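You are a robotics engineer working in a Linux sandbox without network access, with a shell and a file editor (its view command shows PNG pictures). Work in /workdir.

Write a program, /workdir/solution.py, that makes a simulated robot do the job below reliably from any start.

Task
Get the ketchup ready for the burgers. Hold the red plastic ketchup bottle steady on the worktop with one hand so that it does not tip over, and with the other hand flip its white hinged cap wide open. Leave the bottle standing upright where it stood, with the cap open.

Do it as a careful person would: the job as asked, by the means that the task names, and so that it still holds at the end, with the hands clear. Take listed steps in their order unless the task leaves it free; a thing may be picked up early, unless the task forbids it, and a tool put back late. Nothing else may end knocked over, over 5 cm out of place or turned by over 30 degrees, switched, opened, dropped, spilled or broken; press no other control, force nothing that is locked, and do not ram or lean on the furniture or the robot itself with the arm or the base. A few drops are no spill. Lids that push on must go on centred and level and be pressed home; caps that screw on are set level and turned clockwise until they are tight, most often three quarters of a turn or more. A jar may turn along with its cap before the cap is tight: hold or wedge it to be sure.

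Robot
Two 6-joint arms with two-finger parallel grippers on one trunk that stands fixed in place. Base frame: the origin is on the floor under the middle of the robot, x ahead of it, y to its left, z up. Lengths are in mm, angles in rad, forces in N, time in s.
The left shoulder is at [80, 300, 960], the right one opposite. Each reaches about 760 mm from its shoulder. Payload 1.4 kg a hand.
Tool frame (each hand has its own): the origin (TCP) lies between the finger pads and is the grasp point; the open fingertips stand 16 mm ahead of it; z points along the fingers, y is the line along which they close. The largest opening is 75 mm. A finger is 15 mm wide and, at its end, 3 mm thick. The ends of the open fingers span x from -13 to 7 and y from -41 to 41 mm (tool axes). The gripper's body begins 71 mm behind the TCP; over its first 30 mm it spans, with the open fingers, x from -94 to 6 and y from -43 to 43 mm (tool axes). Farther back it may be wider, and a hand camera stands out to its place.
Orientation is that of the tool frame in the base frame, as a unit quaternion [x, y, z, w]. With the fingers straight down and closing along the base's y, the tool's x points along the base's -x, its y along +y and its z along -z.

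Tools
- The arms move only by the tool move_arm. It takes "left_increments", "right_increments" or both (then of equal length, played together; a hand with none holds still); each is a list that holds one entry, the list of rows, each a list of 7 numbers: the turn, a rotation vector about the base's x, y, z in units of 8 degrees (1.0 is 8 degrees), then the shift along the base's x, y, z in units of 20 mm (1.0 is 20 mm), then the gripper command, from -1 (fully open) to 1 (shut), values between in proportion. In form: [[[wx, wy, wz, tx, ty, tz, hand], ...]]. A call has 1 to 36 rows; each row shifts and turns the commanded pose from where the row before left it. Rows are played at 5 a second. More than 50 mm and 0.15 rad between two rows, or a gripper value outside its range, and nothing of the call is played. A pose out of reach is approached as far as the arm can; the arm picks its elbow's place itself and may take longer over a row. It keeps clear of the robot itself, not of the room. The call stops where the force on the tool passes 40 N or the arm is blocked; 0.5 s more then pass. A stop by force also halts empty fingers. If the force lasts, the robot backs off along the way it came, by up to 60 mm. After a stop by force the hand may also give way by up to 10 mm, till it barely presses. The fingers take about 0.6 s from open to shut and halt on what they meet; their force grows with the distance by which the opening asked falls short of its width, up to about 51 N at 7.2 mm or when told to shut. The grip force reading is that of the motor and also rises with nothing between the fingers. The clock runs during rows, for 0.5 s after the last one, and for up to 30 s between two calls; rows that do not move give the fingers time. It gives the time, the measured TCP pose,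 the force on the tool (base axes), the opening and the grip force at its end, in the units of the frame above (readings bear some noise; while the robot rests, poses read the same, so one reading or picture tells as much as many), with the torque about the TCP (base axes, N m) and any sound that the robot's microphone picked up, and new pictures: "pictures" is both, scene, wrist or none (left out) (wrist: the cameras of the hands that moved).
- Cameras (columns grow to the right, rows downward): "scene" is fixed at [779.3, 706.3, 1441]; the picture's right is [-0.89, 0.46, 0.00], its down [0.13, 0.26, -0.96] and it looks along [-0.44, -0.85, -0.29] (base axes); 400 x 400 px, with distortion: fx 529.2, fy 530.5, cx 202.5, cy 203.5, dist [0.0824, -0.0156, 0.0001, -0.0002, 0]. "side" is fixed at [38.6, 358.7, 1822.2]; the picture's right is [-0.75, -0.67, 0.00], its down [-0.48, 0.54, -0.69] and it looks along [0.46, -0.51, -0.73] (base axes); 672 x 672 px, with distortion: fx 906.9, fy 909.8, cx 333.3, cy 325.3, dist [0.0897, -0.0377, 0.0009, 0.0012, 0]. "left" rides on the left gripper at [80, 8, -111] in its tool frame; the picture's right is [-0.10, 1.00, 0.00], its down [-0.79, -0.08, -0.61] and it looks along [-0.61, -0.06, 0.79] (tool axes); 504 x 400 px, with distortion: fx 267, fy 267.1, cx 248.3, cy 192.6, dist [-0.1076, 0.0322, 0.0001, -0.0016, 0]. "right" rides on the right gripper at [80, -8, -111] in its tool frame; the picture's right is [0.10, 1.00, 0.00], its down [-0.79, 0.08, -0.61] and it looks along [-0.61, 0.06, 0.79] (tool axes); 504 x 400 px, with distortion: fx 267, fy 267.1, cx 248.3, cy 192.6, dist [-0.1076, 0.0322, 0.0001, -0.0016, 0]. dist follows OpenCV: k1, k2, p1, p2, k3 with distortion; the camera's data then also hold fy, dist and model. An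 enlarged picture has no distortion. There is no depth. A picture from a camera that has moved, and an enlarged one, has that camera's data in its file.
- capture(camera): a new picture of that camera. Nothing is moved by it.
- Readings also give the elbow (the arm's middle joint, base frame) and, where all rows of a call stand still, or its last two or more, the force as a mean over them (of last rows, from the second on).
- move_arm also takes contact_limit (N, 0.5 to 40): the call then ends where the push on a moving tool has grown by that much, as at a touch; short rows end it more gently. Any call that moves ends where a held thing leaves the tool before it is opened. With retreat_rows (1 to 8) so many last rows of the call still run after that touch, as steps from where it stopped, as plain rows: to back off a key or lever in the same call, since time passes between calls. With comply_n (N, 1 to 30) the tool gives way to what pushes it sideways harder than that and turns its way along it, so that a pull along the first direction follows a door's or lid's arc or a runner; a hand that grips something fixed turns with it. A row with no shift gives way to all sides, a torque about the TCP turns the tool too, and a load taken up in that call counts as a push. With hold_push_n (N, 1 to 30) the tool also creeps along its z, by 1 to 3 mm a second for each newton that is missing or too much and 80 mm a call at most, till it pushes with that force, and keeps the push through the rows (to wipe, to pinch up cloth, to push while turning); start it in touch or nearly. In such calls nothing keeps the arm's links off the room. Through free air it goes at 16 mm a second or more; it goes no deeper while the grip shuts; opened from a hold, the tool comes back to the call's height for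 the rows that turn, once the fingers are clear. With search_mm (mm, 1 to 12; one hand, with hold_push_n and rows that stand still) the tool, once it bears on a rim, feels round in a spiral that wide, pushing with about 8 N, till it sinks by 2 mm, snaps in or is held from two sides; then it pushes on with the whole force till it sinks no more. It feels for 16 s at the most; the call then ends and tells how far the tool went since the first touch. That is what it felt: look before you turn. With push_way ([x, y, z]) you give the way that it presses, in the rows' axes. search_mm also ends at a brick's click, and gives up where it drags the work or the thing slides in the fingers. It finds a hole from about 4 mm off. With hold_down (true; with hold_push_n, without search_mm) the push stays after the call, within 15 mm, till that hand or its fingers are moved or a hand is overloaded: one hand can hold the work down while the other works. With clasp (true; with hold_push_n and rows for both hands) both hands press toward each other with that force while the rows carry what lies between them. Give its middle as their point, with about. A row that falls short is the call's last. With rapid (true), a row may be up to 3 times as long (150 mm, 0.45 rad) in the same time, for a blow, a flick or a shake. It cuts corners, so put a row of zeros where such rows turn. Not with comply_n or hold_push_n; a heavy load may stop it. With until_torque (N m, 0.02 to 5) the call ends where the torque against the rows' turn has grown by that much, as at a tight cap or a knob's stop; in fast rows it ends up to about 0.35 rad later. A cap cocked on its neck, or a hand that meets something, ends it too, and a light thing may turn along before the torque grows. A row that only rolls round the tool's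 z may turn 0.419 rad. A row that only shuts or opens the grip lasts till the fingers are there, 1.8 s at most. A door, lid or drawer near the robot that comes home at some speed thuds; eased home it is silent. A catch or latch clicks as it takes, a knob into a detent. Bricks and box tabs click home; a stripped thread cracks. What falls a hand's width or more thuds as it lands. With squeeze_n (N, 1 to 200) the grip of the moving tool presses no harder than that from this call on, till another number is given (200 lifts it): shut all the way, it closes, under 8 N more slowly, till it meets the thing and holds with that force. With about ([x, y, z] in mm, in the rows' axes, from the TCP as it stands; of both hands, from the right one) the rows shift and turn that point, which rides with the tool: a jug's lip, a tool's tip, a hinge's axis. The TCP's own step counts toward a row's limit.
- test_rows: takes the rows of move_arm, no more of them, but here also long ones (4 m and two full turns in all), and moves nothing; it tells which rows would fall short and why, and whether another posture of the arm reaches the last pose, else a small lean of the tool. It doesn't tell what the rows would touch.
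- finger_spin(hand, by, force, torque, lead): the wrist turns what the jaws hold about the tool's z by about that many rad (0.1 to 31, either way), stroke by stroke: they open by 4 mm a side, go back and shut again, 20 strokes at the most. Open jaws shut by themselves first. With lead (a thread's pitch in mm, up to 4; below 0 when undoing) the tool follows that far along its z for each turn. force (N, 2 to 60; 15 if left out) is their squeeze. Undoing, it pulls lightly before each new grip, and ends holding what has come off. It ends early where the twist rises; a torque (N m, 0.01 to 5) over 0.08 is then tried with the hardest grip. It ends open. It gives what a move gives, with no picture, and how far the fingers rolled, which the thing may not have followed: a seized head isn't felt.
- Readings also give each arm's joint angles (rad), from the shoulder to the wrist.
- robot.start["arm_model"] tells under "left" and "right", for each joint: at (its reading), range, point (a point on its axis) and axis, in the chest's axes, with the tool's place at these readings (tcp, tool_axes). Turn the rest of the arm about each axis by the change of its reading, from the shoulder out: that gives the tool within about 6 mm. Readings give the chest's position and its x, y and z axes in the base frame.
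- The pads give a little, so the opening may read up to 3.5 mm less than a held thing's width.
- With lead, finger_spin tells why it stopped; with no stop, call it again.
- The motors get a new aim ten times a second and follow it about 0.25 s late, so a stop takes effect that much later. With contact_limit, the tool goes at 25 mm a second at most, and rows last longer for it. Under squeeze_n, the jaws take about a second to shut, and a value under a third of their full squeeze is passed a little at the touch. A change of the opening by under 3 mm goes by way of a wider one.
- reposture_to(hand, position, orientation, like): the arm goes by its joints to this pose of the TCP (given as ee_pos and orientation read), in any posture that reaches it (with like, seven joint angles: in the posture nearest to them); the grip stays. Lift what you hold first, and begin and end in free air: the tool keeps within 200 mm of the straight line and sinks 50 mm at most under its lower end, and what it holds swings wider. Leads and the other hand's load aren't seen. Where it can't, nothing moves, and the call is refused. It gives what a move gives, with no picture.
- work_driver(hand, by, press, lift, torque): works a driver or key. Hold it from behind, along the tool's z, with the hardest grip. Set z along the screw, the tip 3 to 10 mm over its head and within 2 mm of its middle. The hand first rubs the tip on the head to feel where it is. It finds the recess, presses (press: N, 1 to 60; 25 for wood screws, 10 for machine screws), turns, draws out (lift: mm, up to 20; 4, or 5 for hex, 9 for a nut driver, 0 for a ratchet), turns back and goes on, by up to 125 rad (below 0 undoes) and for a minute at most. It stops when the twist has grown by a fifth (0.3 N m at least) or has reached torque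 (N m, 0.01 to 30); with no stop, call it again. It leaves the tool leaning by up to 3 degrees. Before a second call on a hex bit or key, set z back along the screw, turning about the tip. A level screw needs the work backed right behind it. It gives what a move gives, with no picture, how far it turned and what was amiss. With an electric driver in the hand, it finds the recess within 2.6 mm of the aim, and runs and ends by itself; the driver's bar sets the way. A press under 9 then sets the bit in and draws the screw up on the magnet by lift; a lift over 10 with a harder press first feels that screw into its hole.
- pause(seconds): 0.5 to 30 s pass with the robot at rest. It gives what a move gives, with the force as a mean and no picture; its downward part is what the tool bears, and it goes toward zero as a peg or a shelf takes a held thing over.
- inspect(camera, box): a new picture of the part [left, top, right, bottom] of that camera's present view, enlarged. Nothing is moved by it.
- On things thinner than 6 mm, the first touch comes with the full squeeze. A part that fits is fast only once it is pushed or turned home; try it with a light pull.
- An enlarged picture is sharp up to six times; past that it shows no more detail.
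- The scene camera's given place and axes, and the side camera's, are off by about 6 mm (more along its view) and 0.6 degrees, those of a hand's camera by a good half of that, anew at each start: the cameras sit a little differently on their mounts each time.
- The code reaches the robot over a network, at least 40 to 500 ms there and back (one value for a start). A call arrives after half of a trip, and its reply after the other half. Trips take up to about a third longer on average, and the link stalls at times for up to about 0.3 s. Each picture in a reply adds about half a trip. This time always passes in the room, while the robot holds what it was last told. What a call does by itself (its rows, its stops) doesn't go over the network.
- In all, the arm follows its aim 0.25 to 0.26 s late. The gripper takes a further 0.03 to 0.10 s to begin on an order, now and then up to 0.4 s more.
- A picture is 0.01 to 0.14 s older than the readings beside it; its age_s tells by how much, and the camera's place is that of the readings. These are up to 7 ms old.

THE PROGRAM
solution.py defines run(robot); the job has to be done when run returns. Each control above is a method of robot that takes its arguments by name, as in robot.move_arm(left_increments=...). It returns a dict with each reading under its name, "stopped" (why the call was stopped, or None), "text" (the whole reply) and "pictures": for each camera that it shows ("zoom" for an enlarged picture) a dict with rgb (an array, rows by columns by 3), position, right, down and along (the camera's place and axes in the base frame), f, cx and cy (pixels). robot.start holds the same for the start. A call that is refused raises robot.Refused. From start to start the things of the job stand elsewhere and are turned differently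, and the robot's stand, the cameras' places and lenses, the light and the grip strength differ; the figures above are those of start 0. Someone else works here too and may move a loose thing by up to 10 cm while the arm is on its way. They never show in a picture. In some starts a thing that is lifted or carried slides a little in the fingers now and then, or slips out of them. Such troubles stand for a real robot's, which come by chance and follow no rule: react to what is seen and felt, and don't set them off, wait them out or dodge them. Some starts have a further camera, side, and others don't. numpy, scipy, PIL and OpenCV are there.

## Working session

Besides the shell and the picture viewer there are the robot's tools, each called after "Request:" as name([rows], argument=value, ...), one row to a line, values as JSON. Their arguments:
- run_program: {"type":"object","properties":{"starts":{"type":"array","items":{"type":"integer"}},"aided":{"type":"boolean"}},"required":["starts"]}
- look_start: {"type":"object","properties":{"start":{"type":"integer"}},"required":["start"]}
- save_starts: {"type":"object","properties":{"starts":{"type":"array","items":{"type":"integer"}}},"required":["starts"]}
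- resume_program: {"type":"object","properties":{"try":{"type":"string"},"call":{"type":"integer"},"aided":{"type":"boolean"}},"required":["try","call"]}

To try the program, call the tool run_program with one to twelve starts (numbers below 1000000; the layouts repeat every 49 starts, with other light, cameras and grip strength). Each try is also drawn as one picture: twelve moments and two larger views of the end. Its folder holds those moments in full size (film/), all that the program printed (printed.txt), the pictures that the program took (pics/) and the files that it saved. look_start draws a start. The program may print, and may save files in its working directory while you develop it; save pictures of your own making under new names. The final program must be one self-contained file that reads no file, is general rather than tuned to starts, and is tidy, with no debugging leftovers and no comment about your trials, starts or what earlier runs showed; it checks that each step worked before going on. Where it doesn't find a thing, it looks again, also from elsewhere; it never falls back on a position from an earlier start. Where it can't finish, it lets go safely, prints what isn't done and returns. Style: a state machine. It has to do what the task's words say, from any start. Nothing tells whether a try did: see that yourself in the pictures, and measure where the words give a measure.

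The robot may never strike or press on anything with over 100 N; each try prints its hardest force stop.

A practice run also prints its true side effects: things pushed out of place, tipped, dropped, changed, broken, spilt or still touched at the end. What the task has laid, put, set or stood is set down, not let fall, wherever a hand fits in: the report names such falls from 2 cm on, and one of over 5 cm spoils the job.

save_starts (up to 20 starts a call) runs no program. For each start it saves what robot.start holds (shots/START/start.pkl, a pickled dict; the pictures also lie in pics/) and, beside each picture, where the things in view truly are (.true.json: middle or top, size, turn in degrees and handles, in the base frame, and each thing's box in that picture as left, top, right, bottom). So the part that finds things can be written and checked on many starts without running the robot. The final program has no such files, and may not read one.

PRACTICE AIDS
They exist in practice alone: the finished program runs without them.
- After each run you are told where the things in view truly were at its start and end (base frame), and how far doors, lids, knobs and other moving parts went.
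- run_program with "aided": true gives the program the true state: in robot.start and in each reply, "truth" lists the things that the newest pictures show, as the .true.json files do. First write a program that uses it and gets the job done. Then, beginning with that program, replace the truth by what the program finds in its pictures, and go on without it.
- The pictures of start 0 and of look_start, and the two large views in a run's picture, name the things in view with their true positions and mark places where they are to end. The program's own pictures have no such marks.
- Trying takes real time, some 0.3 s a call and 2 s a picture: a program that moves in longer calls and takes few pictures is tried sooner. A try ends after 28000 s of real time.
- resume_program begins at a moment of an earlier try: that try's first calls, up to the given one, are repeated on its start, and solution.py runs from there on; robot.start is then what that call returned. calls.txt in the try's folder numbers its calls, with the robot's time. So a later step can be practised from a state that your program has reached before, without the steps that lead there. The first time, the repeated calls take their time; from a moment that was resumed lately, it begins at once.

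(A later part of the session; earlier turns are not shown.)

Request:
run_program(starts=[4178,4276,5001,5048,5051,5053,5057,5061,5075,5078,5083,5092])

```text
start 4178: the program ran to its end; ended at 140 s after 110 calls; force stops 0; side effects: none; picture: runs/070_start4178/film.png
truly, at the start (base frame, mm): tomato ketchup bottle middle [586.0, -27.0, 1008.0], turned 14.0 degrees; tomato ketchup bottle flip lid middle [586.0, -27.0, 1110.0], turned to -0.0 degrees (shut 0.0, open 150.0); kitchen roll middle [578.0, -417.0, 1025.0], turned -60.0 degrees; bun top middle [831.0, 282.0, 931.0]; serving platter middle [832.0, 225.0, 920.0], turned -90.0 degrees
truly, at the end (base frame, mm): tomato ketchup bottle middle [576.0, -20.0, 1010.0]; tomato ketchup bottle flip lid middle [567.0, 18.0, 1113.0], turned to 150.0 degrees (shut 0.0, open 150.0); kitchen roll middle [578.0, -417.0, 1025.0], turned -60.0 degrees
truly, parts that move: tomato ketchup bottle flip lid turns from 0 (shut) to 150 (open) degrees: -0 at the start, -0 to 150 on the way, 150 at the end
right 70 110 0: 100 96 80 85 78 42 turn 65/70 ;
LID -1/0 fit 89 [-12,-6,119] 20N  H10 [3,0,180];  [4,2,232];
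LID -1/21 fit 94 [-14,-6,121] 21N  up [-5,32,241];
LID -1/48 fit 96 [-9,-4,121] 18N 11 10 12 14 13 12 10 13 11 11 tip [-2,48,213] [-8,0,118]
LID -1/150 fit 90 [-8,0,118] 18N  turn -62/-65 ;/ [4,-2] 43;/ [3,-2] 43;/ [3,-1] 26; 76 away [-4,6,-1] ;
LID -1/150 fit 92 [-88,1,186] 0N Done: the bottle stands in place, its cap about 150 degrees open.

start 4276: the program ran to its end; ended at 130 s after 124 calls; force stops 1, the hardest at 40 N; side effects: none; picture: runs/070_start4276/film.png
truly, at the start (base frame, mm): tomato ketchup bottle middle [586.0, -27.0, 1008.0], turned 14.0 degrees; tomato ketchup bottle flip lid middle [586.0, -27.0, 1110.0], turned to -0.0 degrees (shut 0.0, open 150.0); kitchen roll middle [578.0, -417.0, 1025.0], turned -60.0 degrees; dish brush middle [550.0, -625.0, 930.0], turned -78.0 degrees
truly, at the end (base frame, mm): tomato ketchup bottle middle [573.0, -32.0, 1010.0]; tomato ketchup bottle flip lid middle [552.0, 1.0, 1113.0], turned to 149.5 degrees (shut 0.0, open 150.0); kitchen roll middle [578.0, -417.0, 1025.0], turned -60.0 degrees
truly, parts that move: tomato ketchup bottle flip lid turns from 0 (shut) to 150 (open) degrees: -0 at the start, -0 to 150 on the way, 149.5 at the end
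right 70 110 0: 100 96 80 82 79 50 turn 64/70 ;
LID -1/0 fit 67 [-12,-4,120] 21N  H10 [3,1,179]; F!   [5,-3,211];
LID -1/63 fit 76 [-10,-5,120] 20N 8 13 10 13 12 13 12 14 11 8 tip [-3,48,212] [-8,-3,121]
LID -1/147 fit 62 [-8,-2,121] 20N  turn -62/-64 ;/ [11,-4] 36;/ [11,-3] 34;/ [11,-3] 31; 16 96 88 away [-94,4,-2] ; 78 31/ [3,1] 28;/ [1,0] 27; 85 away [-10,-5,-2] ;
LID -1/147 fit 93 [-86,1,189] 0N Done: the bottle stands in place, its cap about 147 degrees open.

start 5001: the program ran to its end; ended at 145 s after 132 calls; force stops 1, the hardest at 40 N; side effects: none; picture: runs/070_start5001/film.png
truly, at the start (base frame, mm): tomato ketchup bottle middle [463.0, -44.0, 1008.0], turned -18.0 degrees; tomato ketchup bottle flip lid middle [463.0, -44.0, 1110.0], turned to -0.0 degrees (shut 0.0, open 150.0); kitchen roll middle [478.0, -417.0, 1025.0], turned -60.0 degrees; dish brush middle [450.0, -625.0, 930.0], turned -78.0 degrees; bun top middle [731.0, 282.0, 931.0]; serving platter middle [732.0, 225.0, 920.0], turned -90.0 degrees; tongs middle [668.0, 566.0, 925.0], turned 92.0 degrees; bun top middle [731.0, 169.0, 931.0]
truly, at the end (base frame, mm): tomato ketchup bottle middle [453.0, -32.0, 1010.0]; tomato ketchup bottle flip lid middle [464.0, 6.0, 1113.0], turned to 150.0 degrees (shut 0.0, open 150.0); kitchen roll middle [478.0, -417.0, 1025.0], turned -60.0 degrees
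truly, parts that move: tomato ketchup bottle flip lid turns from 0 (shut) to 150 (open) degrees: -0 at the start, -0 to 150 on the way, 150 at the end
left -60 60 20: 93 94 85 83 61 56 turn -63/-60 ;
LID -1/3 fit 60 [-7,-7,115] 22N  H20 [2,0,179]; F!   [-4,3,212];
LID -1/3 fit 66 [-7,-9,114] 23N  up [25,11,217];
LID -1/72 fit 86 [-7,-1,113] 18N 13 12 12 11 12 12 13 13 11 11 tip [-3,52,215] [-8,2,114]
LID -1/147 fit 92 [-9,2,114] 18N  turn 62/63 ;/ [4,-4] 52;/ [0,-4] 49;/ [3,-4] 51; 74 away [5,29,0] ; 67 38/ [3,0] 54;/ [3,0] 55;/ [2,0] 55; 80 away [-4,10,-1] ;
LID -1/150 fit 93 [-85,-3,186] 0N Done: the bottle stands in place, its cap about 150 degrees open.

start 5048: the program ran to its end; ended at 112 s after 104 calls; force stops 1, the hardest at 40 N; side effects: none; picture: runs/070_start5048/film.png
truly, at the start (base frame, mm): tomato ketchup bottle middle [579.0, -108.0, 1008.0], turned -1.0 degrees; tomato ketchup bottle flip lid middle [579.0, -108.0, 1110.0], turned to -0.0 degrees (shut 0.0, open 150.0); kitchen roll middle [478.0, -417.0, 1025.0], turned -60.0 degrees; dish brush middle [450.0, -625.0, 930.0], turned -78.0 degrees; bun top middle [731.0, 282.0, 931.0]; serving platter middle [732.0, 225.0, 920.0], turned -90.0 degrees; bun top middle [731.0, 169.0, 931.0]
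truly, at the end (base frame, mm): tomato ketchup bottle middle [575.0, -110.0, 1010.0]; tomato ketchup bottle flip lid middle [581.0, -71.0, 1113.0], turned to 150.0 degrees (shut 0.0, open 150.0); kitchen roll middle [478.0, -417.0, 1025.0], turned -60.0 degrees
truly, parts that move: tomato ketchup bottle flip lid turns from 0 (shut) to 150 (open) degrees: -0 at the start, -0 to 150 on the way, 150 at the end; tap spout turns from -35 (shut) to 35 (open) degrees: 0 at the start, 0 to 0 on the way, 0 at the end
left -60 30 10: 86 83 87 90 81 50 turn -60/-60 ;
LID -1/0 fit 71 [-8,-4,117] 21N  H20 [2,-3,180]; F!   [-11,4,219];
LID -1/27 fit 77 [-8,-2,118] 20N  up [36,0,273];
LID -1/66 fit 82 [-8,-2,116] 16N 9 14 10 12 12 12 11 15 12 14 tip [-1,53,219] [-8,-2,116]
LID -1/147 fit 82 [-8,-2,116] 16N  turn 58/60 ;/ [-1,-2] 50;/ [0,-2] 49; 78 away [-2,-2,1] ;
LID -1/150 fit 94 [-94,-3,185] 0N Done: the bottle stands in place, its cap about 150 degrees open.

start 5051: the program ran to its end; ended at 128 s after 104 calls; force stops 0; side effects: none; picture: runs/070_start5051/film.png
truly, at the start (base frame, mm): tomato ketchup bottle middle [484.0, 46.0, 1008.0], turned 179.0 degrees; tomato ketchup bottle flip lid middle [484.0, 46.0, 1110.0], turned to -0.0 degrees (shut 0.0, open 150.0); kitchen roll middle [528.0, -417.0, 1025.0], turned -60.0 degrees; dish brush middle [500.0, -625.0, 930.0], turned -78.0 degrees
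truly, at the end (base frame, mm): tomato ketchup bottle middle [486.0, 38.0, 1010.0]; tomato ketchup bottle flip lid middle [482.0, -2.0, 1113.0], turned to 150.0 degrees (shut 0.0, open 150.0); kitchen roll middle [528.0, -417.0, 1025.0], turned -60.0 degrees
truly, parts that move: tomato ketchup bottle flip lid turns from 0 (shut) to 150 (open) degrees: -0 at the start, -0 to 150 on the way, 150 at the end
right 70 -50 20: 97 100 85 82 75 47 turn 72/70 ;
LID -1/3 fit 57 [7,-5,117] 22N  H20 [-2,0,180];  [-7,1,232];
LID -1/3 fit 93 [6,-9,116] 22N  up [-33,7,214];
LID -1/72 fit 57 [9,0,116] 18N 11 14 11 13 11 12 11 13 12 8 tip [2,47,208] [9,1,116]
LID -1/153 fit 70 [9,2,116] 18N  turn -73/-72 ;/ [-1,-1] 25; 75 away [6,-8,0] ;
LID -1/150 fit 84 [94,-3,185] 0N Done: the bottle stands in place, its cap about 150 degrees open.

start 5053: the program ran to its end; ended at 137 s after 92 calls; force stops 0; side effects: none; picture: runs/070_start5053/film.png
truly, at the start (base frame, mm): tomato ketchup bottle middle [516.0, 191.0, 1008.0], turned 144.0 degrees; tomato ketchup bottle flip lid middle [516.0, 191.0, 1110.0], turned to -0.0 degrees (shut 0.0, open 150.0); kitchen roll middle [478.0, -367.0, 1025.0], turned -60.0 degrees; dish brush middle [450.0, -575.0, 930.0], turned -78.0 degrees; serving platter middle [732.0, 275.0, 920.0], turned -90.0 degrees; bun top middle [731.0, 332.0, 931.0]; bun top middle [731.0, 219.0, 931.0]
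truly, at the end (base frame, mm): tomato ketchup bottle middle [520.0, 192.0, 1010.0]; tomato ketchup bottle flip lid middle [496.0, 161.0, 1113.0], turned to 150.0 degrees (shut 0.0, open 150.0); kitchen roll middle [478.0, -367.0, 1025.0], turned -60.0 degrees
truly, parts that move: tomato ketchup bottle flip lid turns from 0 (shut) to 150 (open) degrees: -0 at the start, -0 to 150 on the way, 150 at the end
left -40 -110 0: 56 95 96 85 76 56 turn -38/-40 ;
LID -1/6 fit 69 [11,-2,116] 20N  H5 [-4,0,179];  [-1,5,219];
LID -1/54 fit 78 [9,2,115] 18N 6 14 11 16 13 11 13 14 9 10 tip [5,49,214] [9,2,115]
LID -1/150 fit 77 [8,0,116] 18N  turn 39/38 ;/ [-1,2] 26;/ [0,2] 27; 69 away [8,-1,-1] ;
LID -1/150 fit 80 [95,-2,181] 0N Done: the bottle stands in place, its cap about 150 degrees open.

start 5057: the program ran to its end; ended at 204 s after 148 calls; force stops 0; side effects: none; picture: runs/070_start5057/film.png
truly, at the start (base frame, mm): tomato ketchup bottle middle [443.0, -111.0, 1008.0], turned -156.0 degrees; tomato ketchup bottle flip lid middle [443.0, -111.0, 1110.0], turned to -0.0 degrees (shut 0.0, open 150.0); kitchen roll middle [428.0, -417.0, 1025.0], turned -60.0 degrees; dish brush middle [400.0, -625.0, 930.0], turned -78.0 degrees; bun top middle [681.0, 282.0, 931.0]; washing-up liquid middle [410.0, -800.0, 979.0], turned -90.0 degrees; serving platter middle [682.0, 225.0, 920.0], turned -90.0 degrees; washing-up liquid pump middle [420.0, -800.0, 1079.0], slid to -0.0 (shut 0.0, open 13.0); bun top middle [681.0, 169.0, 931.0]; sponge middle [550.0, -680.0, 926.0]; tongs middle [618.0, 566.0, 925.0], turned 92.0 degrees; tap lever middle [654.0, -595.0, 965.0], turned to -0.0 degrees (shut 0.0, open 50.0)
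truly, at the end (base frame, mm): tomato ketchup bottle middle [454.0, -118.0, 1010.0]; tomato ketchup bottle flip lid middle [466.0, -156.0, 1113.0], turned to 150.0 degrees (shut 0.0, open 150.0); kitchen roll middle [428.0, -417.0, 1025.0], turned -60.0 degrees
truly, parts that move: tomato ketchup bottle flip lid turns from 0 (shut) to 150 (open) degrees: -0 at the start, -0 to 150 on the way, 150 at the end; washing-up liquid pump slides from 0 (shut) to 13 (open) mm: -0 at the start, -0 to -0 on the way, -0 at the end; tap lever turns from 0 (shut) to 50 (open) degrees: -0 at the start, -0 to -0 on the way, -0 at the end
right 40 -60 0: 75 98 83 91 79 56 turn 42/40 ;
LID -1/3 fit 70 [7,-7,116] 22N  H20 [-1,0,181];  [4,-3,237];
LID -1/3 fit 73 [7,-10,116] 22N  up [-28,9,211];
LID -1/0 fit 81 [8,-8,115] 21N  H20 [-9,-4,179];  [-13,-9,201];
LID -1/3 fit 59 [7,-14,115] 21N  up [-29,14,236];
LID -1/3 fit 67 [6,-10,115] 21N  H20 [-12,-6,183];  [-8,-9,236];
LID -1/57 fit 84 [7,-6,115] 19N 12 13 11 13 14 10 10 12 13 10 tip [3,48,211] [8,-3,115]
LID -1/150 fit 72 [9,1,115] 17N  turn -44/-42 ;/ [2,-1] 41; 76 away [17,-3,-1] ;
LID -1/150 fit 85 [94,-4,178] 0N Done: the bottle stands in place, its cap about 150 degrees open.

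start 5061: the program ran to its end; ended at 94 s after 86 calls; force stops 1, the hardest at 40 N; side effects: none; picture: runs/070_start5061/film.png
truly, at the start (base frame, mm): tomato ketchup bottle middle [465.0, -37.0, 1008.0], turned 78.0 degrees; tomato ketchup bottle flip lid middle [465.0, -37.0, 1110.0], turned to -0.0 degrees (shut 0.0, open 150.0); kitchen roll middle [528.0, -467.0, 1025.0], turned -60.0 degrees
truly, at the end (base frame, mm): tomato ketchup bottle middle [465.0, -39.0, 1010.0]; tomato ketchup bottle flip lid middle [427.0, -30.0, 1113.0], turned to 150.0 degrees (shut 0.0, open 150.0); kitchen roll middle [528.0, -467.0, 1025.0], turned -60.0 degrees
truly, parts that move: tomato ketchup bottle flip lid turns from 0 (shut) to 150 (open) degrees: -0 at the start, -0 to 150 on the way, 150 at the end
right 10 100 20: 87 100 93 77 58 29 turn 8/10 ;
LID -1/0 fit 94 [-10,-2,117] 21N  H20 [2,-1,178]; F!   [14,-2,223];
LID -1/69 fit 92 [-10,-1,115] 16N 11 10 12 13 12 14 12 12 11 11 tip [-4,48,215] [-10,-1,115]
LID -1/147 fit 89 [-10,-1,115] 17N  turn -6/-8 ;/ [1,0] 33; 64 away [2,6,-1] ;
LID -1/150 fit 75 [-86,-1,185] 0N Done: the bottle stands in place, its cap about 150 degrees open.

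start 5075: the program ran to its end; ended at 107 s after 105 calls; force stops 0; side effects: none; picture: runs/070_start5075/film.png
truly, at the start (base frame, mm): tomato ketchup bottle middle [497.0, -63.0, 1008.0], turned 114.0 degrees; tomato ketchup bottle flip lid middle [497.0, -63.0, 1110.0], turned to -0.0 degrees (shut 0.0, open 150.0); kitchen roll middle [478.0, -417.0, 1025.0], turned -60.0 degrees; bun top middle [731.0, 282.0, 931.0]; serving platter middle [732.0, 225.0, 920.0], turned -90.0 degrees; tongs middle [668.0, 566.0, 925.0], turned 92.0 degrees; bun top middle [731.0, 169.0, 931.0]
truly, at the end (base frame, mm): tomato ketchup bottle middle [502.0, -62.0, 1010.0]; tomato ketchup bottle flip lid middle [466.0, -79.0, 1113.0], turned to 150.0 degrees (shut 0.0, open 150.0); kitchen roll middle [478.0, -417.0, 1025.0], turned -60.0 degrees
truly, parts that move: tomato ketchup bottle flip lid turns from 0 (shut) to 150 (open) degrees: -0 at the start, -0 to 150 on the way, 150 at the end
left -30 -100 20: 96 99 85 90 78 22 turn -27/-30 ;
LID -1/0 fit 89 [11,-2,117] 20N  H20 [-2,-1,180];  [-3,2,250];
LID -1/18 fit 78 [11,0,118] 22N  up [-3,32,242];
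LID -1/48 fit 86 [11,1,116] 18N 9 11 10 12 14 12 11 13 11 10 tip [5,48,213] [11,1,116]
LID -1/150 fit 89 [11,1,116] 18N  turn 27/27 ;/ [0,2] 48; 88 away [7,-5,-2] ;
LID -1/150 fit 81 [87,-3,180] 0N Done: the bottle stands in place, its cap about 150 degrees open.

start 5078: the program ran to its end; ended at 156 s after 130 calls; force stops 0; side effects: none; picture: runs/070_start5078/film.png
truly, at the start (base frame, mm): tomato ketchup bottle middle [619.0, -71.0, 1008.0], turned -143.0 degrees; tomato ketchup bottle flip lid middle [619.0, -71.0, 1110.0], turned to -0.0 degrees (shut 0.0, open 150.0); kitchen roll middle [528.0, -467.0, 1025.0], turned -60.0 degrees
truly, at the end (base frame, mm): tomato ketchup bottle middle [633.0, -81.0, 1010.0]; tomato ketchup bottle flip lid middle [654.0, -114.0, 1113.0], turned to 150.0 degrees (shut 0.0, open 150.0); kitchen roll middle [528.0, -467.0, 1025.0], turned -60.0 degrees
truly, parts that move: tomato ketchup bottle flip lid turns from 0 (shut) to 150 (open) degrees: -0 at the start, -0 to 150 on the way, 150 at the end
right 50 -30 0: 96 98 90 92 84 56 turn 51/50 ;
LID -1/0 fit 53 [6,-4,117] 22N  H15 [-2,-3,178];  [-1,-3,229];
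LID -1/27 fit 66 [5,-5,117] 22N  up [-42,0,245];
LID -1/60 fit 77 [7,-2,116] 19N 12 11 12 12 12 12 12 14 12 13 tip [2,50,214] [8,-1,116]
LID -1/144 fit 69 [8,-1,116] 20N 13 10 13 12 15 8 14 12 11 12 tip [2,50,213] [8,-1,116]
LID -1/147 fit 83 [8,-2,116] 19N  turn -53/-51 ;/ [2,-5] 44;/ [1,-4] 55;/ [1,-2] 44; 80 away [18,-7,-2] ;
LID -1/150 fit 80 [91,1,181] 0N Done: the bottle stands in place, its cap about 150 degrees open.

start 5083: the program ran to its end; ended at 88 s after 94 calls; force stops 0; side effects: none; picture: runs/070_start5083/film.png
truly, at the start (base frame, mm): tomato ketchup bottle middle [456.0, -41.0, 1008.0], turned -50.0 degrees; tomato ketchup bottle flip lid middle [456.0, -41.0, 1110.0], turned to -0.0 degrees (shut 0.0, open 150.0); kitchen roll middle [478.0, -417.0, 1025.0], turned -60.0 degrees; dish brush middle [450.0, -625.0, 930.0], turned -78.0 degrees; bun top middle [731.0, 282.0, 931.0]; serving platter middle [732.0, 225.0, 920.0], turned -90.0 degrees; tongs middle [668.0, 566.0, 925.0], turned 92.0 degrees; bun top middle [731.0, 169.0, 931.0]
truly, at the end (base frame, mm): tomato ketchup bottle middle [456.0, -45.0, 1010.0]; tomato ketchup bottle flip lid middle [486.0, -20.0, 1113.0], turned to 150.0 degrees (shut 0.0, open 150.0); kitchen roll middle [478.0, -417.0, 1025.0], turned -60.0 degrees
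truly, parts that move: tomato ketchup bottle flip lid turns from 0 (shut) to 150 (open) degrees: -0 at the start, -0 to 150 on the way, 150 at the end
left -25 60 20: 65 98 90 90 83 51 turn -25/-25 ;
LID -1/0 fit 65 [-8,-5,117] 20N  H20 [1,-1,179];  [2,-2,246];
LID -1/48 fit 72 [-9,-3,117] 17N 11 10 12 11 11 13 12 12 12 9 tip [-3,51,214] [-8,-3,117]
LID -1/150 fit 90 [-8,-2,118] 17N  turn 24/25 ;/ [2,0] 45; 89 away [3,-7,-2] ;
LID -1/147 fit 96 [-89,3,182] 0N Done: the bottle stands in place, its cap about 147 degrees open.

start 5092: the program ran to its end; ended at 123 s after 106 calls; force stops 1, the hardest at 40 N; side effects: none; picture: runs/070_start5092/film.png
truly, at the start (base frame, mm): tomato ketchup bottle middle [533.0, -59.0, 1008.0], turned 110.0 degrees; tomato ketchup bottle flip lid middle [533.0, -59.0, 1110.0], turned to -0.0 degrees (shut 0.0, open 150.0); kitchen roll middle [528.0, -367.0, 1025.0], turned -60.0 degrees; dish brush middle [500.0, -575.0, 930.0], turned -78.0 degrees
truly, at the end (base frame, mm): tomato ketchup bottle middle [534.0, -59.0, 1010.0]; tomato ketchup bottle flip lid middle [497.0, -72.0, 1113.0], turned to 150.0 degrees (shut 0.0, open 150.0); kitchen roll middle [528.0, -367.0, 1025.0], turned -60.0 degrees
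truly, parts that move: tomato ketchup bottle flip lid turns from 0 (shut) to 150 (open) degrees: -0 at the start, -0 to 150 on the way, 150 at the end
left -25 -100 20: 97 94 88 97 75 49 turn -22/-25 ;
LID -1/0 fit 93 [10,-2,117] 21N  H20 [-3,2,180]; F!   [-2,-3,204];
LID -1/18 fit 81 [10,-1,118] 19N  up [-2,33,244];
LID -1/48 fit 92 [9,0,116] 15N 14 8 13 11 12 12 13 13 11 10 tip [6,49,214] [9,-1,117]
LID -1/150 fit 88 [9,-1,117] 15N  turn 22/22 ;/ [4,0] 48;/ [-2,1] 47; 91 away [2,-3,0] ;
LID -1/150 fit 93 [85,-2,186] 0N Done: the bottle stands in place, its cap about 150 degrees open.
```

```bash
cd /workdir && python3 trace.py 070_start4276 right 26 104
```

```text
26 r 1 [0,0,-1] [-3,-1,1] -> [581,-29,1027] [16,-2,5] w75 F [4,3,0] 
27 r 1 [0,0,0] [-3,-1,1] -> [578,-30,1020] [16,-1,5] w75 F [4,2,-1] 
28 r 1 [0,-1,0] [0,1,7] -> [579,-32,1024] [15,-1,5] w75 F [2,3,0] 
29 r 1 [0,0,0] [0,2,4] -> [578,-31,1026] [15,-2,5] w75 F [1,0,-3] 
30 r 1 [0,0,0] [0,0,0] -> [581,-39,1027] [13,-2,6] w42 F [2,-2,0] 
31 r 15 [0,0,70] [8,-7,0] -> [603,-53,1029] [80,-3,7] w40 F [-6,-5,1] 
32 r 4 [1,-7,0] [-17,17,0] -> [596,-47,1030] [79,-5,1] w40 F [11,-5,-2] 
33 r 1 [0,0,0] [0,0,0] -> [596,-47,1030] [79,-5,1] w40 F [9,-5,1] 
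34 r 2 [1,0,1] [-10,11,-1] -> [590,-40,1031] [79,-6,-1] w40 F [3,-7,0] 
47 r 2 [-1,2,2] [-8,7,-2] -> [591,-38,1032] [78,-6,-1] w38 F [4,-1,-1] 
71 r 1 [-1,2,1] [-3,-1,-4] -> [588,-35,1033] [79,-6,0] w38 F [2,2,1] 
78 r 13 [0,0,-64] [-7,6,0] -> [571,-27,1032] [17,-6,3] w38 F [0,-2,-1] 
79 r 1 [1,4,0] [7,-3,0] -> [580,-29,1033] [16,-3,5] w38 F [0,0,-2] 
81 r 3 [0,0,0] [-24,1,0] -> [560,-30,1033] [16,-2,4] w38 F [6,2,0] 
83 r 3 [0,0,0] [-23,0,0] -> [538,-30,1033] [16,-2,5] w38 F [6,2,-1] 
85 r 3 [0,0,0] [-24,0,0] -> [513,-30,1033] [16,-2,5] w38 F [5,2,-1] 
86 r 2 [0,0,0] [0,0,0] -> [510,-27,1031] [16,-2,5] w56 F [3,2,-1] 
87 r 2 [0,0,0] [0,0,0] -> [510,-27,1030] [16,-2,5] w63 F [3,2,0] 
88 r 1 [0,0,0] [0,0,0] -> [509,-28,1026] [16,-1,4] w75 F [0,0,0] 
89 r 1 [0,0,0] [-14,-4,0] -> [495,-32,1021] [17,0,4] w75 F [6,2,0] 
90 r 3 [2,-1,1] [-18,-29,39] -> [477,-59,1064] [18,-3,6] w75 F [3,4,-1] 
92 r 7 [-14,33,9] [-226,-143,26] -> [250,-202,1087] [27,33,5] w75 F [0,1,0] 
95 r 4 [6,-15,1] [75,58,-18] -> [325,-148,1075] [27,17,4] w75 F [1,0,3] 
97 r 5 [8,-16,2] [74,67,-25] -> [400,-81,1051] [29,-2,3] w75 F [1,-1,3] 
99 r 4 [2,0,1] [36,24,-22] -> [434,-57,1021] [30,-2,3] w75 F [-4,-2,2] 
100 r 1 [1,-1,0] [3,0,8] -> [436,-57,1027] [30,-3,4] w75 F [-2,0,-3] 
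102 r 4 [0,1,0] [51,28,0] -> [488,-29,1036] [30,-4,5] w75 F [-6,-2,0] 
103 r 1 [-1,1,0] [0,0,-9] -> [488,-28,1029] [30,-3,5] w75 F [-2,-1,2] 
104 r 1 [0,0,0] [0,-1,-2] -> [488,-28,1026] [30,-2,5] w75 F [-2,-2,1] 
```

View /workdir/runs/070_start4276/film.png

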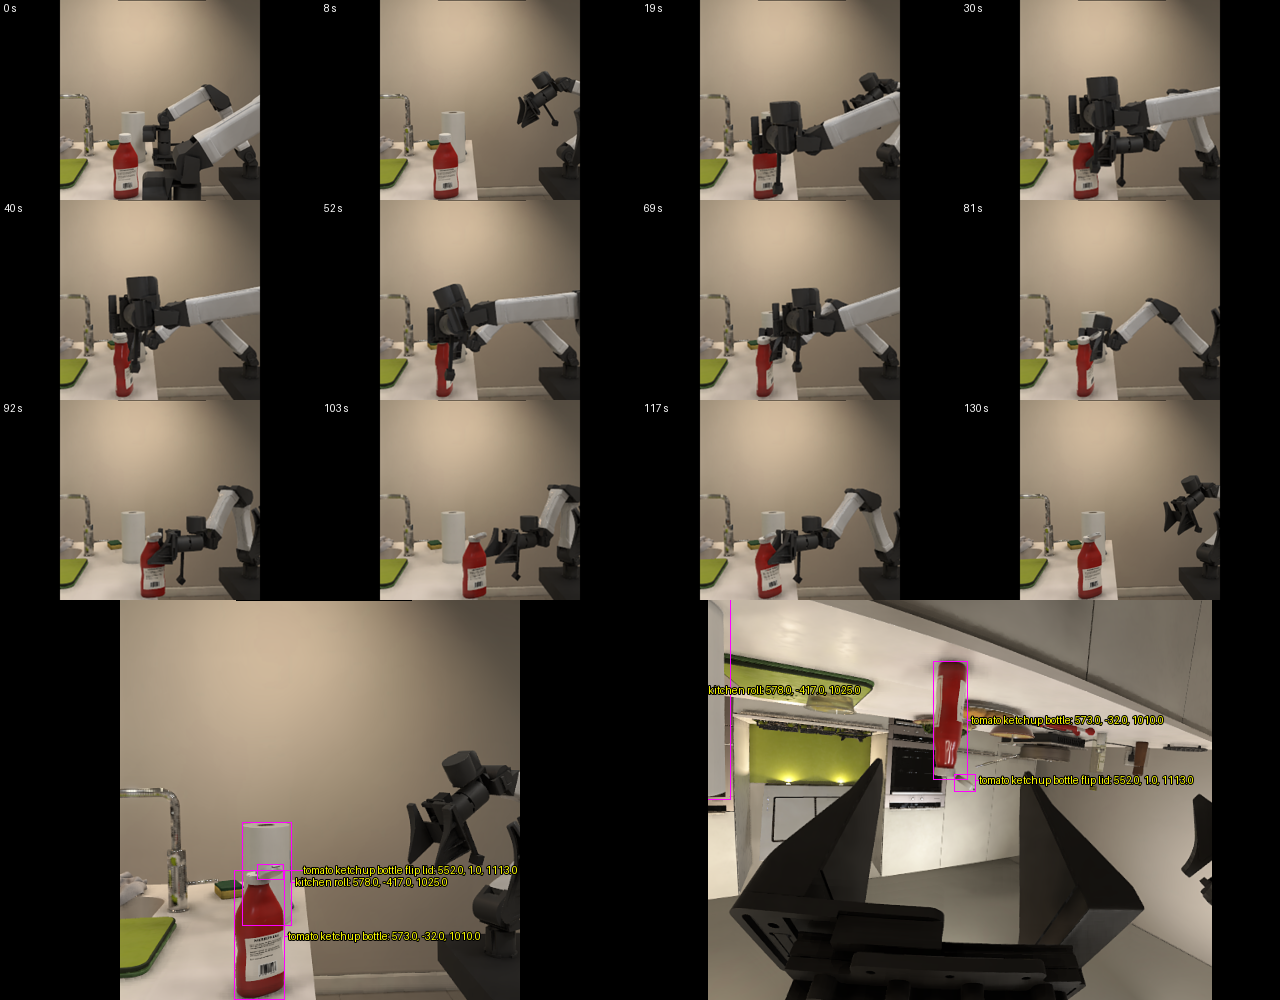

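```bash
cd /workdir; ls; wc -l src/*; cat mkfinal.sh mk3.sh; cat src/d_job.py
```

```text
dev
ed.py
geo.py
grid.py
hold.py
kin0.py
lidsheet.py
lidshow.py
mk.sh
mk2.sh
mk3.sh
mkexp.py
mkfinal.sh
mkheld.py
mkneck.py
mkreplay.py
mksig.py
mksight.py
mkstate.py
mont.py
multi.py
pics
res.py
runs
shape.py
sheet.py
shots
solution.py
src
start0
summ.py
t_depth.py
t_find.py
t_find2.py
t_gain.py
t_gap.py
t_gap2.py
t_held.py
t_lag.py
t_lay.py
t_lay2.py
t_lid.py
t_lid2.py
t_lid3.py
t_lid4.py
t_mount.py
t_mount2.py
t_mount3.py
t_mount4.py
t_neck.py
t_neck2.py
t_pinch.py
t_plan.py
t_plan2.py
t_plan3.py
t_plan4.py
t_plan5.py
t_rel.py
t_s3.py
t_sight.py
t_sight2.py
t_tilt.py
t_width.py
tips.py
trace.py
   87 src/a_head.py
   43 src/b_lid.py
  341 src/b_vision.py
  189 src/c_arm.py
  374 src/d_job.py
  227 src/old_d_job.py
   12 src/x_1.py
   12 src/x_2.py
   15 src/x_3.py
   56 src/x_base.py
   38 src/y_dev.py
   38 src/y_pb.py
   13 src/y_plan.py
    6 src/y_r1.py
   24 src/y_r2.py
   14 src/y_r3.py
   13 src/y_r4.py
    6 src/y_r5.py
   12 src/y_r6.py
   41 src/y_r7.py
   35 src/y_r8.py
   48 src/y_rand.py
   48 src/y_rs.py
   18 src/y_seq.py
  106 src/y_tmp.py
   10 src/y_u.py
   17 src/z_log.py
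 1843 total
#!/bin/bash
cat src/a_head.py src/b_vision.py src/c_arm.py src/d_job.py > /tmp/core.py; grep -v 'self.note(\|self.tilt_note(' /tmp/core.py > solution.py; python3 -c "import solution"
#!/bin/bash
cat src/a_head.py src/b_vision.py src/c_arm.py src/d_job.py > /tmp/core.py; cat /tmp/core.py src/z_log.py src/${1:-y_dev}.py > solution.py; python3 -c "import solution"

# ---------------------------------------------------------------- the job

# places of a hand: mm short of the bottle's axis, and height over the worktop
FAR_FROM_BODY = (115, 145)
BEFORE_BODY = (70, 122)
ON_BODY = (9, 117)
FAR_FROM_CAP = (90, 185)
CLEAR_OF_CAP = (90, 245)
BEFORE_CAP = (65, 222)
BESIDE_CAP = (45, 182)
ON_CAP = (3, 179)
PINCH_PLACES = (ON_CAP, (10, 178), (14, 181), (9, 173))  # taken in turn while the catch holds

HOLD_FORCE, FULL_FORCE = 25, 200
PINCH_PITCHES = (20, 15, 10, 5)  # the steeper the hand, the better its pads get under the lid
AROUND_CAP, PINCHED = 62, 26  # openings of the fingers at the cap
EASED = (56, 62)  # openings by which the holder lets go, clear of the wall that springs back
UNLATCHED, GAPING, WIDE_OPEN, FULLY_OPEN = 11, 32, 132, 146  # angles of the lid
IN_PLACE = 20  # how far from where it stood the bottle may be left


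class State(Enum):
    WAKE = auto()
    SURVEY = auto()
    PLAN = auto()
    APPROACH = auto()
    HOLD = auto()
    EXAMINE = auto()
    UNLATCH = auto()
    LIFT = auto()
    SWING = auto()
    RELEASE = auto()
    CHECK_BOTTLE = auto()
    PUT_BACK = auto()
    CHECK_CAP = auto()
    RESTART = auto()
    GIVE_UP = auto()
    END = auto()


MOST_VISITS = {State.SURVEY: 6, State.EXAMINE: 60, State.UNLATCH: 18, State.LIFT: 22,
               State.SWING: 8, State.PUT_BACK: 2}


class Job:
    """Each state is a method that acts, checks how that went and gives the next state."""

    def __init__(self, robot):
        self.robot = robot
        readings = dict(robot.start)
        self.arms = [Arm(robot, side, readings) for side in ("left", "right")]
        self.holder = self.opener = None
        self.home = None  # where the bottle stood, as the holder sees it from afar
        self.turn_needed = self.turn_made = 0.0
        self.lid_angle = 0.0
        self.lack = "the cap is not open"
        self.visits = Counter()

    def run(self):
        state = State.WAKE
        while state is not State.END:
            self.visits[state] += 1
            if self.visits[state] > MOST_VISITS.get(state, np.inf):
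                state = State.GIVE_UP
            try:
                state = getattr(self, state.name.lower())()
            except self.robot.Refused as refusal:
                print(f"The robot refused a call: {refusal}")
                state = State.END if state is State.GIVE_UP else State.GIVE_UP

    # ------------------------------------------------------------ states

    def wake(self):
        for arm in self.arms:
            mounted = arm.learn_mount(arm.corrected(self.robot.start["pictures"][arm.side]))
            place, axes = arm.pose
            outward = heading_of(place - arm.base)
            rise = max(arm.base[2] + 40 - place[2], 0)
            arm.move(Pose(place + rise * UP - 20 * level(outward), axes), 40)
            arm.move(arm.lookout(outward), 40)
            if not mounted:
                arm.learn_mount(arm.look())
        return State.SURVEY

    def survey(self):
        """Each arm finds the bottle with its own camera, as the arms' readings do not agree."""
        place, evidence = self.rough_place(), []
        for arm in self.arms:
            inward = -30 * np.sign(arm.base[1])
            evidence.append(arm.seek(inward if place is None else heading_of(place - arm.base)))
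            if evidence[-1] is None:
                self.lack = "no upright ketchup bottle is in sight, so its cap was not opened"
                return State.SURVEY
            place = arm.bottle.place
        surer = self.arms[int(np.argmax(evidence))].bottle
        for arm in self.arms:
            if abs(wrap(arm.bottle.yaw - surer.yaw)) > 90:
                arm.bottle = arm.bottle.spun(180)
        return State.PLAN

    def plan(self):
        choices = [(arms, turn, aside, pitch)
                   for arms in (self.arms, self.arms[::-1]) for pitch in (0, 10, 20)
                   for aside in range(30, 111, 10) for turn in range(-15, min(aside + 31, 71), 5)]
        self.assign(*min(choices, key=self.awkwardness))
        return State.APPROACH

    def approach(self):
        holder, opener = self.holder, self.opener
        self.lack = "no hold was got on the bottle, so its cap was not opened"
        if not opener.come_to(FAR_FROM_CAP):
            return State.RESTART
        opener.move(opener.at(*CLEAR_OF_CAP))
        if not holder.come_to(FAR_FROM_BODY):
            return State.RESTART
        self.home = holder.bottle.place
        return State.HOLD

    def hold(self):
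        """Grip the bottle's body and turn its tab toward the other hand."""
        if not self.take_hold():
            return State.RESTART
        self.lack = "the bottle could not be turned for its cap to be opened"
        if not self.turn_bottle(self.turn_needed):
            return State.RESTART
        self.holder.grip(self.holder.width - 3.5)  # no further, as the bottle goes soft when open
        return State.EXAMINE

    def examine(self):
        """Check the hold, measure the lid's angle and choose the stroke that suits it."""
        opener = self.opener
        if not self.holding():
            return State.RESTART
        self.steady()
        opener.opening = FULL_OPENING
        opener.settle(opener.at(*BEFORE_CAP), 5, 2)
        view = opener.track_neck() or opener.track_neck(60)
        if view is None:
            opener.move(opener.at(*FAR_FROM_CAP))
            return State.EXAMINE if opener.track_neck(60) else State.RESTART
        self.read_lid(opener, view)
        if self.lid_angle < UNLATCHED and self.visits[State.UNLATCH] <= self.visits[State.LIFT]:
            return State.UNLATCH
        if self.lid_angle < GAPING:
            return State.LIFT
        enough = FULLY_OPEN if self.visits[State.SWING] < 3 else WIDE_OPEN
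        return State.SWING if self.lid_angle < enough else State.RELEASE

    def unlatch(self):
        """Pinch the collar and slide up, so that the pads push the lid off its catch."""
        opener = self.opener
        pitch = next((pitch for pitch in PINCH_PITCHES
                      if opener.strain(opener.at(*ON_CAP, least_pitch=pitch)) < 0.85), 0)
        place = PINCH_PLACES[(self.visits[State.UNLATCH] - 1) % len(PINCH_PLACES)]
        opener.opening = AROUND_CAP
        opener.settle(opener.at(*BESIDE_CAP, least_pitch=pitch), 3, 2)
        opener.track_neck()
        if opener.settle(opener.at(*place, least_pitch=pitch), 2, 4) < 12:
            self.note('H%d' % pitch)
            opener.opening = PINCHED
            opener.shift([0 * UP] * 2 + [15 * UP] * 3, squeeze_n=FULL_FORCE)
            opener.opening = AROUND_CAP
            opener.shift([15 * UP])
            if not opener.spread(AROUND_CAP):
                self.lack = "the fingers did not come off the cap, which is not wide open"
                return State.RESTART
        self.note('')
        opener.draw_back(BEFORE_CAP[0])
        return State.EXAMINE

    def lift(self):
        """Run a fingertip up the collar's front, under the tab."""
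        opener = self.opener
        opener.settle(self.fingertip_at(15, -36, 176), 3, 2)
        opener.track_neck()
        opener.settle(self.fingertip_at(-2, -22, 172), 1.5, 3)
        inward = opener.bottle.axes[:, 1]
        for _ in range(4):
            opener.shift([14 * UP + 2.5 * inward] * 2)
            if opener.pose.place[2] > self.fingertip_at(0, -20, 198).place[2]:
                break
        self.note('up')
        opener.shift([7 * UP + 8 * inward] * 3)
        opener.draw_back(BEFORE_CAP[0])
        return State.EXAMINE

    def swing(self):
        """Push the lid over with a fingertip, which passes in under its rim and over the spout."""
        opener = self.opener
        entry = np.clip(180 + 41 * np.sin(np.radians(min(self.lid_angle, 90))), 202, 212)
        finish = 202 if self.lid_angle > 120 else 206
        opener.settle(self.fingertip_at(10, -36, entry + 2), 5, 2)
        opener.move(self.fingertip_at(-3, -35, entry + 2))
        opener.settle(self.fingertip_at(-3, -28, entry), 3, 4)
        for y in range(-22, 48, 7):  # in short steps, as the height strays on long ones
            height = np.interp(y, (-15, -2, 30, 48), (entry, 212, 213, finish))
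            opener.move(self.fingertip_at(-3, y, height))
            self.note('s')
        opener.settle(self.fingertip_at(-3, 48, finish), 4, 2)
        opener.move(self.fingertip_at(5, 15, 250))
        opener.draw_back(BEFORE_CAP[0])
        return State.EXAMINE

    def release(self):
        self.lack = "the fingers did not come off the bottle"
        return State.CHECK_BOTTLE if self.let_go() else State.GIVE_UP

    def check_bottle(self):
        holder = self.holder
        holder.move(holder.at(*FAR_FROM_BODY))
        if not holder.track(40):
            found = holder.seek(heading_of(self.home - holder.base)) is not None
            if not (found and holder.come_to(FAR_FROM_BODY)):
                self.lack = "the bottle is not seen standing upright"
                return State.GIVE_UP
        away = np.linalg.norm((self.home - holder.bottle.place)[:2])
        self.lack = f"the bottle stands about {away:.0f} mm from where it stood"
        return State.PUT_BACK if away > IN_PLACE else State.CHECK_CAP

    def put_back(self):
        """Slide the bottle home, with most of its weight taken off its foot."""
        holder = self.holder
        way = (self.home - holder.bottle.place) * [1, 1, 0]
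        if self.take_hold():
            holder.shift([6 * UP] * 3 + [way / 8] * 8 + [-6 * UP] * 3)
            holder.bottle = holder.bottle.shifted(way)
        return State.RELEASE

    def check_cap(self):
        holder = self.holder
        holder.settle(holder.at(*FAR_FROM_CAP), 5, 2)
        view = holder.track_neck()
        if view is None or self.read_lid(holder, view) < WIDE_OPEN:
            return State.RESTART
        holder.retire()
        print(f"Done: the bottle stands in place, its cap about {self.lid_angle} degrees open.")
        return State.END

    def restart(self):
        if not self.let_go():
            return State.GIVE_UP
        self.holder.retire()
        return State.SURVEY

    def give_up(self):
        print(f"Not done: {self.lack}.")
        if self.holder and self.let_go():
            self.holder.retire()
        return State.END

    # ------------------------------------------------------------ looking and planning

    def rough_place(self):
        for camera in ("scene", "side"):
            if camera in self.robot.start["pictures"]:
                bottle = find_bottle(View(self.robot.capture(camera=camera)["pictures"][camera]), 1)
                if bottle is not None:
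                    return bottle.place
        return None

    def read_lid(self, arm, view):
        likely = range(0, 121) if self.lid_angle < GAPING else range(GAPING, 151)
        self.lid_angle = measure_lid(view, arm.bottle, likely)
        self.lack = f"the cap is open by only about {self.lid_angle} degrees"
        return self.lid_angle

    def assign(self, arms, turn, aside, pitch):
        """The holder faces a narrow side; the opener comes that far aside from facing the tab."""
        self.holder, self.opener = holder, opener = arms
        outward = heading_of(holder.bottle.place - holder.base)
        holder.heading = 0 if abs(wrap(holder.bottle.yaw - outward)) < 90 else 180
        self.turn_needed = -turn * np.sign(holder.base[1])
        opener.heading = 90 + aside * level(holder.heading)[0] + self.turn_needed
        holder.pitch, opener.pitch = 0, pitch

    def awkwardness(self, choice):
        """Grows as the arms near their limits or spread out toward the things at the sides."""
        self.assign(*choice)
        (holder, opener), turn, aside, pitch = choice
        cost = 0.012 * abs(turn) - 0.004 * pitch
        cost += 0.02 * max(60 - aside, 0) + (max(aside - 95, 0) / 18) ** 2
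        hingeward = opener.bottle.spun(self.turn_needed).axes[:, 1]
        past_hinge = opener.at(0, 220).shifted((44 + 39 * np.sin(np.radians(aside))) * hingeward)
        for arm, pose in ((holder, holder.at(*FAR_FROM_BODY)), (holder, holder.at(*ON_BODY)),
                          (holder, holder.at(*ON_BODY, self.turn_needed)),
                          (opener, opener.at(*FAR_FROM_CAP)), (opener, opener.at(*CLEAR_OF_CAP)),
                          (opener, opener.at(*ON_CAP, least_pitch=10)),
                          (opener, opener.at(0, 230)), (opener, past_hinge)):
            sprawl = abs(pose.out(WRIST_IN_TOOL)[1]) - abs(arm.base[1]) + 50
            cost += arm.strain(pose) ** 8 + (max(sprawl, 0) / 90) ** 2
        return cost

    def fingertip_at(self, short, y, height):
        """Pose of the open hand that puts the fingertip on the tab's side there."""
        opener, side = self.opener, level(self.holder.heading)[0]
        axes = opener.at(0, 0).axes
        tip = opener.bottle.out([-short * level(opener.heading)[0], y, height])
        return Pose(tip - axes @ [6.5, side * 39, 16], axes)

    # ------------------------------------------------------------ holding

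    def holding(self):
        return self.holder.squeeze > 4 and 25 < self.holder.width < 60

    def take_hold(self):
        holder = self.holder
        for place, span in ((BEFORE_BODY, 20), (ON_BODY, 9)):
            holder.settle(holder.at(*place), span / 5, 3)
            if not holder.track(span):
                return False
        if holder.settle(holder.at(*ON_BODY)) > 20:
            return False
        holder.grip(0, squeeze_n=HOLD_FORCE)
        return self.holding()

    def turn_bottle(self, goal):
        """Turn the held bottle on its foot, to goal degrees from how it stood; tells if it did."""
        holder = self.holder
        for _ in range(3):
            rest = goal - self.turn_made
            if abs(rest) < 8:
                return True
            angles = np.linspace(0, rest, int(abs(rest) / 5) + 2)
            holder.follow([holder.at(*ON_BODY, around) for around in angles])
            turn, shift = holder.at(*ON_BODY).way_to(holder.pose)
            holder.bottle = holder.bottle.shifted(shift * UP)  # heights read anew in a new posture
            for arm in self.arms:
                arm.bottle = arm.bottle.spun(turn[2])
            self.opener.heading -= turn[2]
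            self.turn_made += turn[2]
            self.note('turn %d/%d' % (turn[2], rest))
            self.steady()
        return abs(goal - self.turn_made) < 20

    def steady(self):
        holder = self.holder
        goal = holder.at(*ON_BODY)
        if np.linalg.norm(goal.place - holder.pose.place) > 3:
            holder.move(goal, 8)

    def straighten(self):
        """Bring the holding hand over the bottle's foot, so that it does not rock when let go."""
        holder = self.holder
        for _ in range(3):
            bottle = holder.sight_held(*ON_BODY)
            self.tilt_note(bottle)
            if bottle is None:
                return
            overhang = ON_BODY[1] * bottle.axes[:, 2] * [1, 1, 0]
            if np.linalg.norm(overhang) < 5:
                return
            holder.shift([-overhang / 3] * 3)

    def let_go(self):
        """Take both hands off the bottle, gently; tells whether it stands free."""
        holder, opener = self.holder, self.opener
        if opener.opening < FULL_OPENING and not opener.spread(FULL_OPENING):
            return False
        opener.retire()
        if self.holding():
            self.turn_bottle(0)
            self.straighten()
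            for opening in EASED:
                holder.grip(opening, 2)
        self.turn_made = 0.0
        if not holder.spread(FULL_OPENING):
            return False
        holder.draw_back(FAR_FROM_CAP[0])
        return True


def run(robot):
    Job(robot).run()
```

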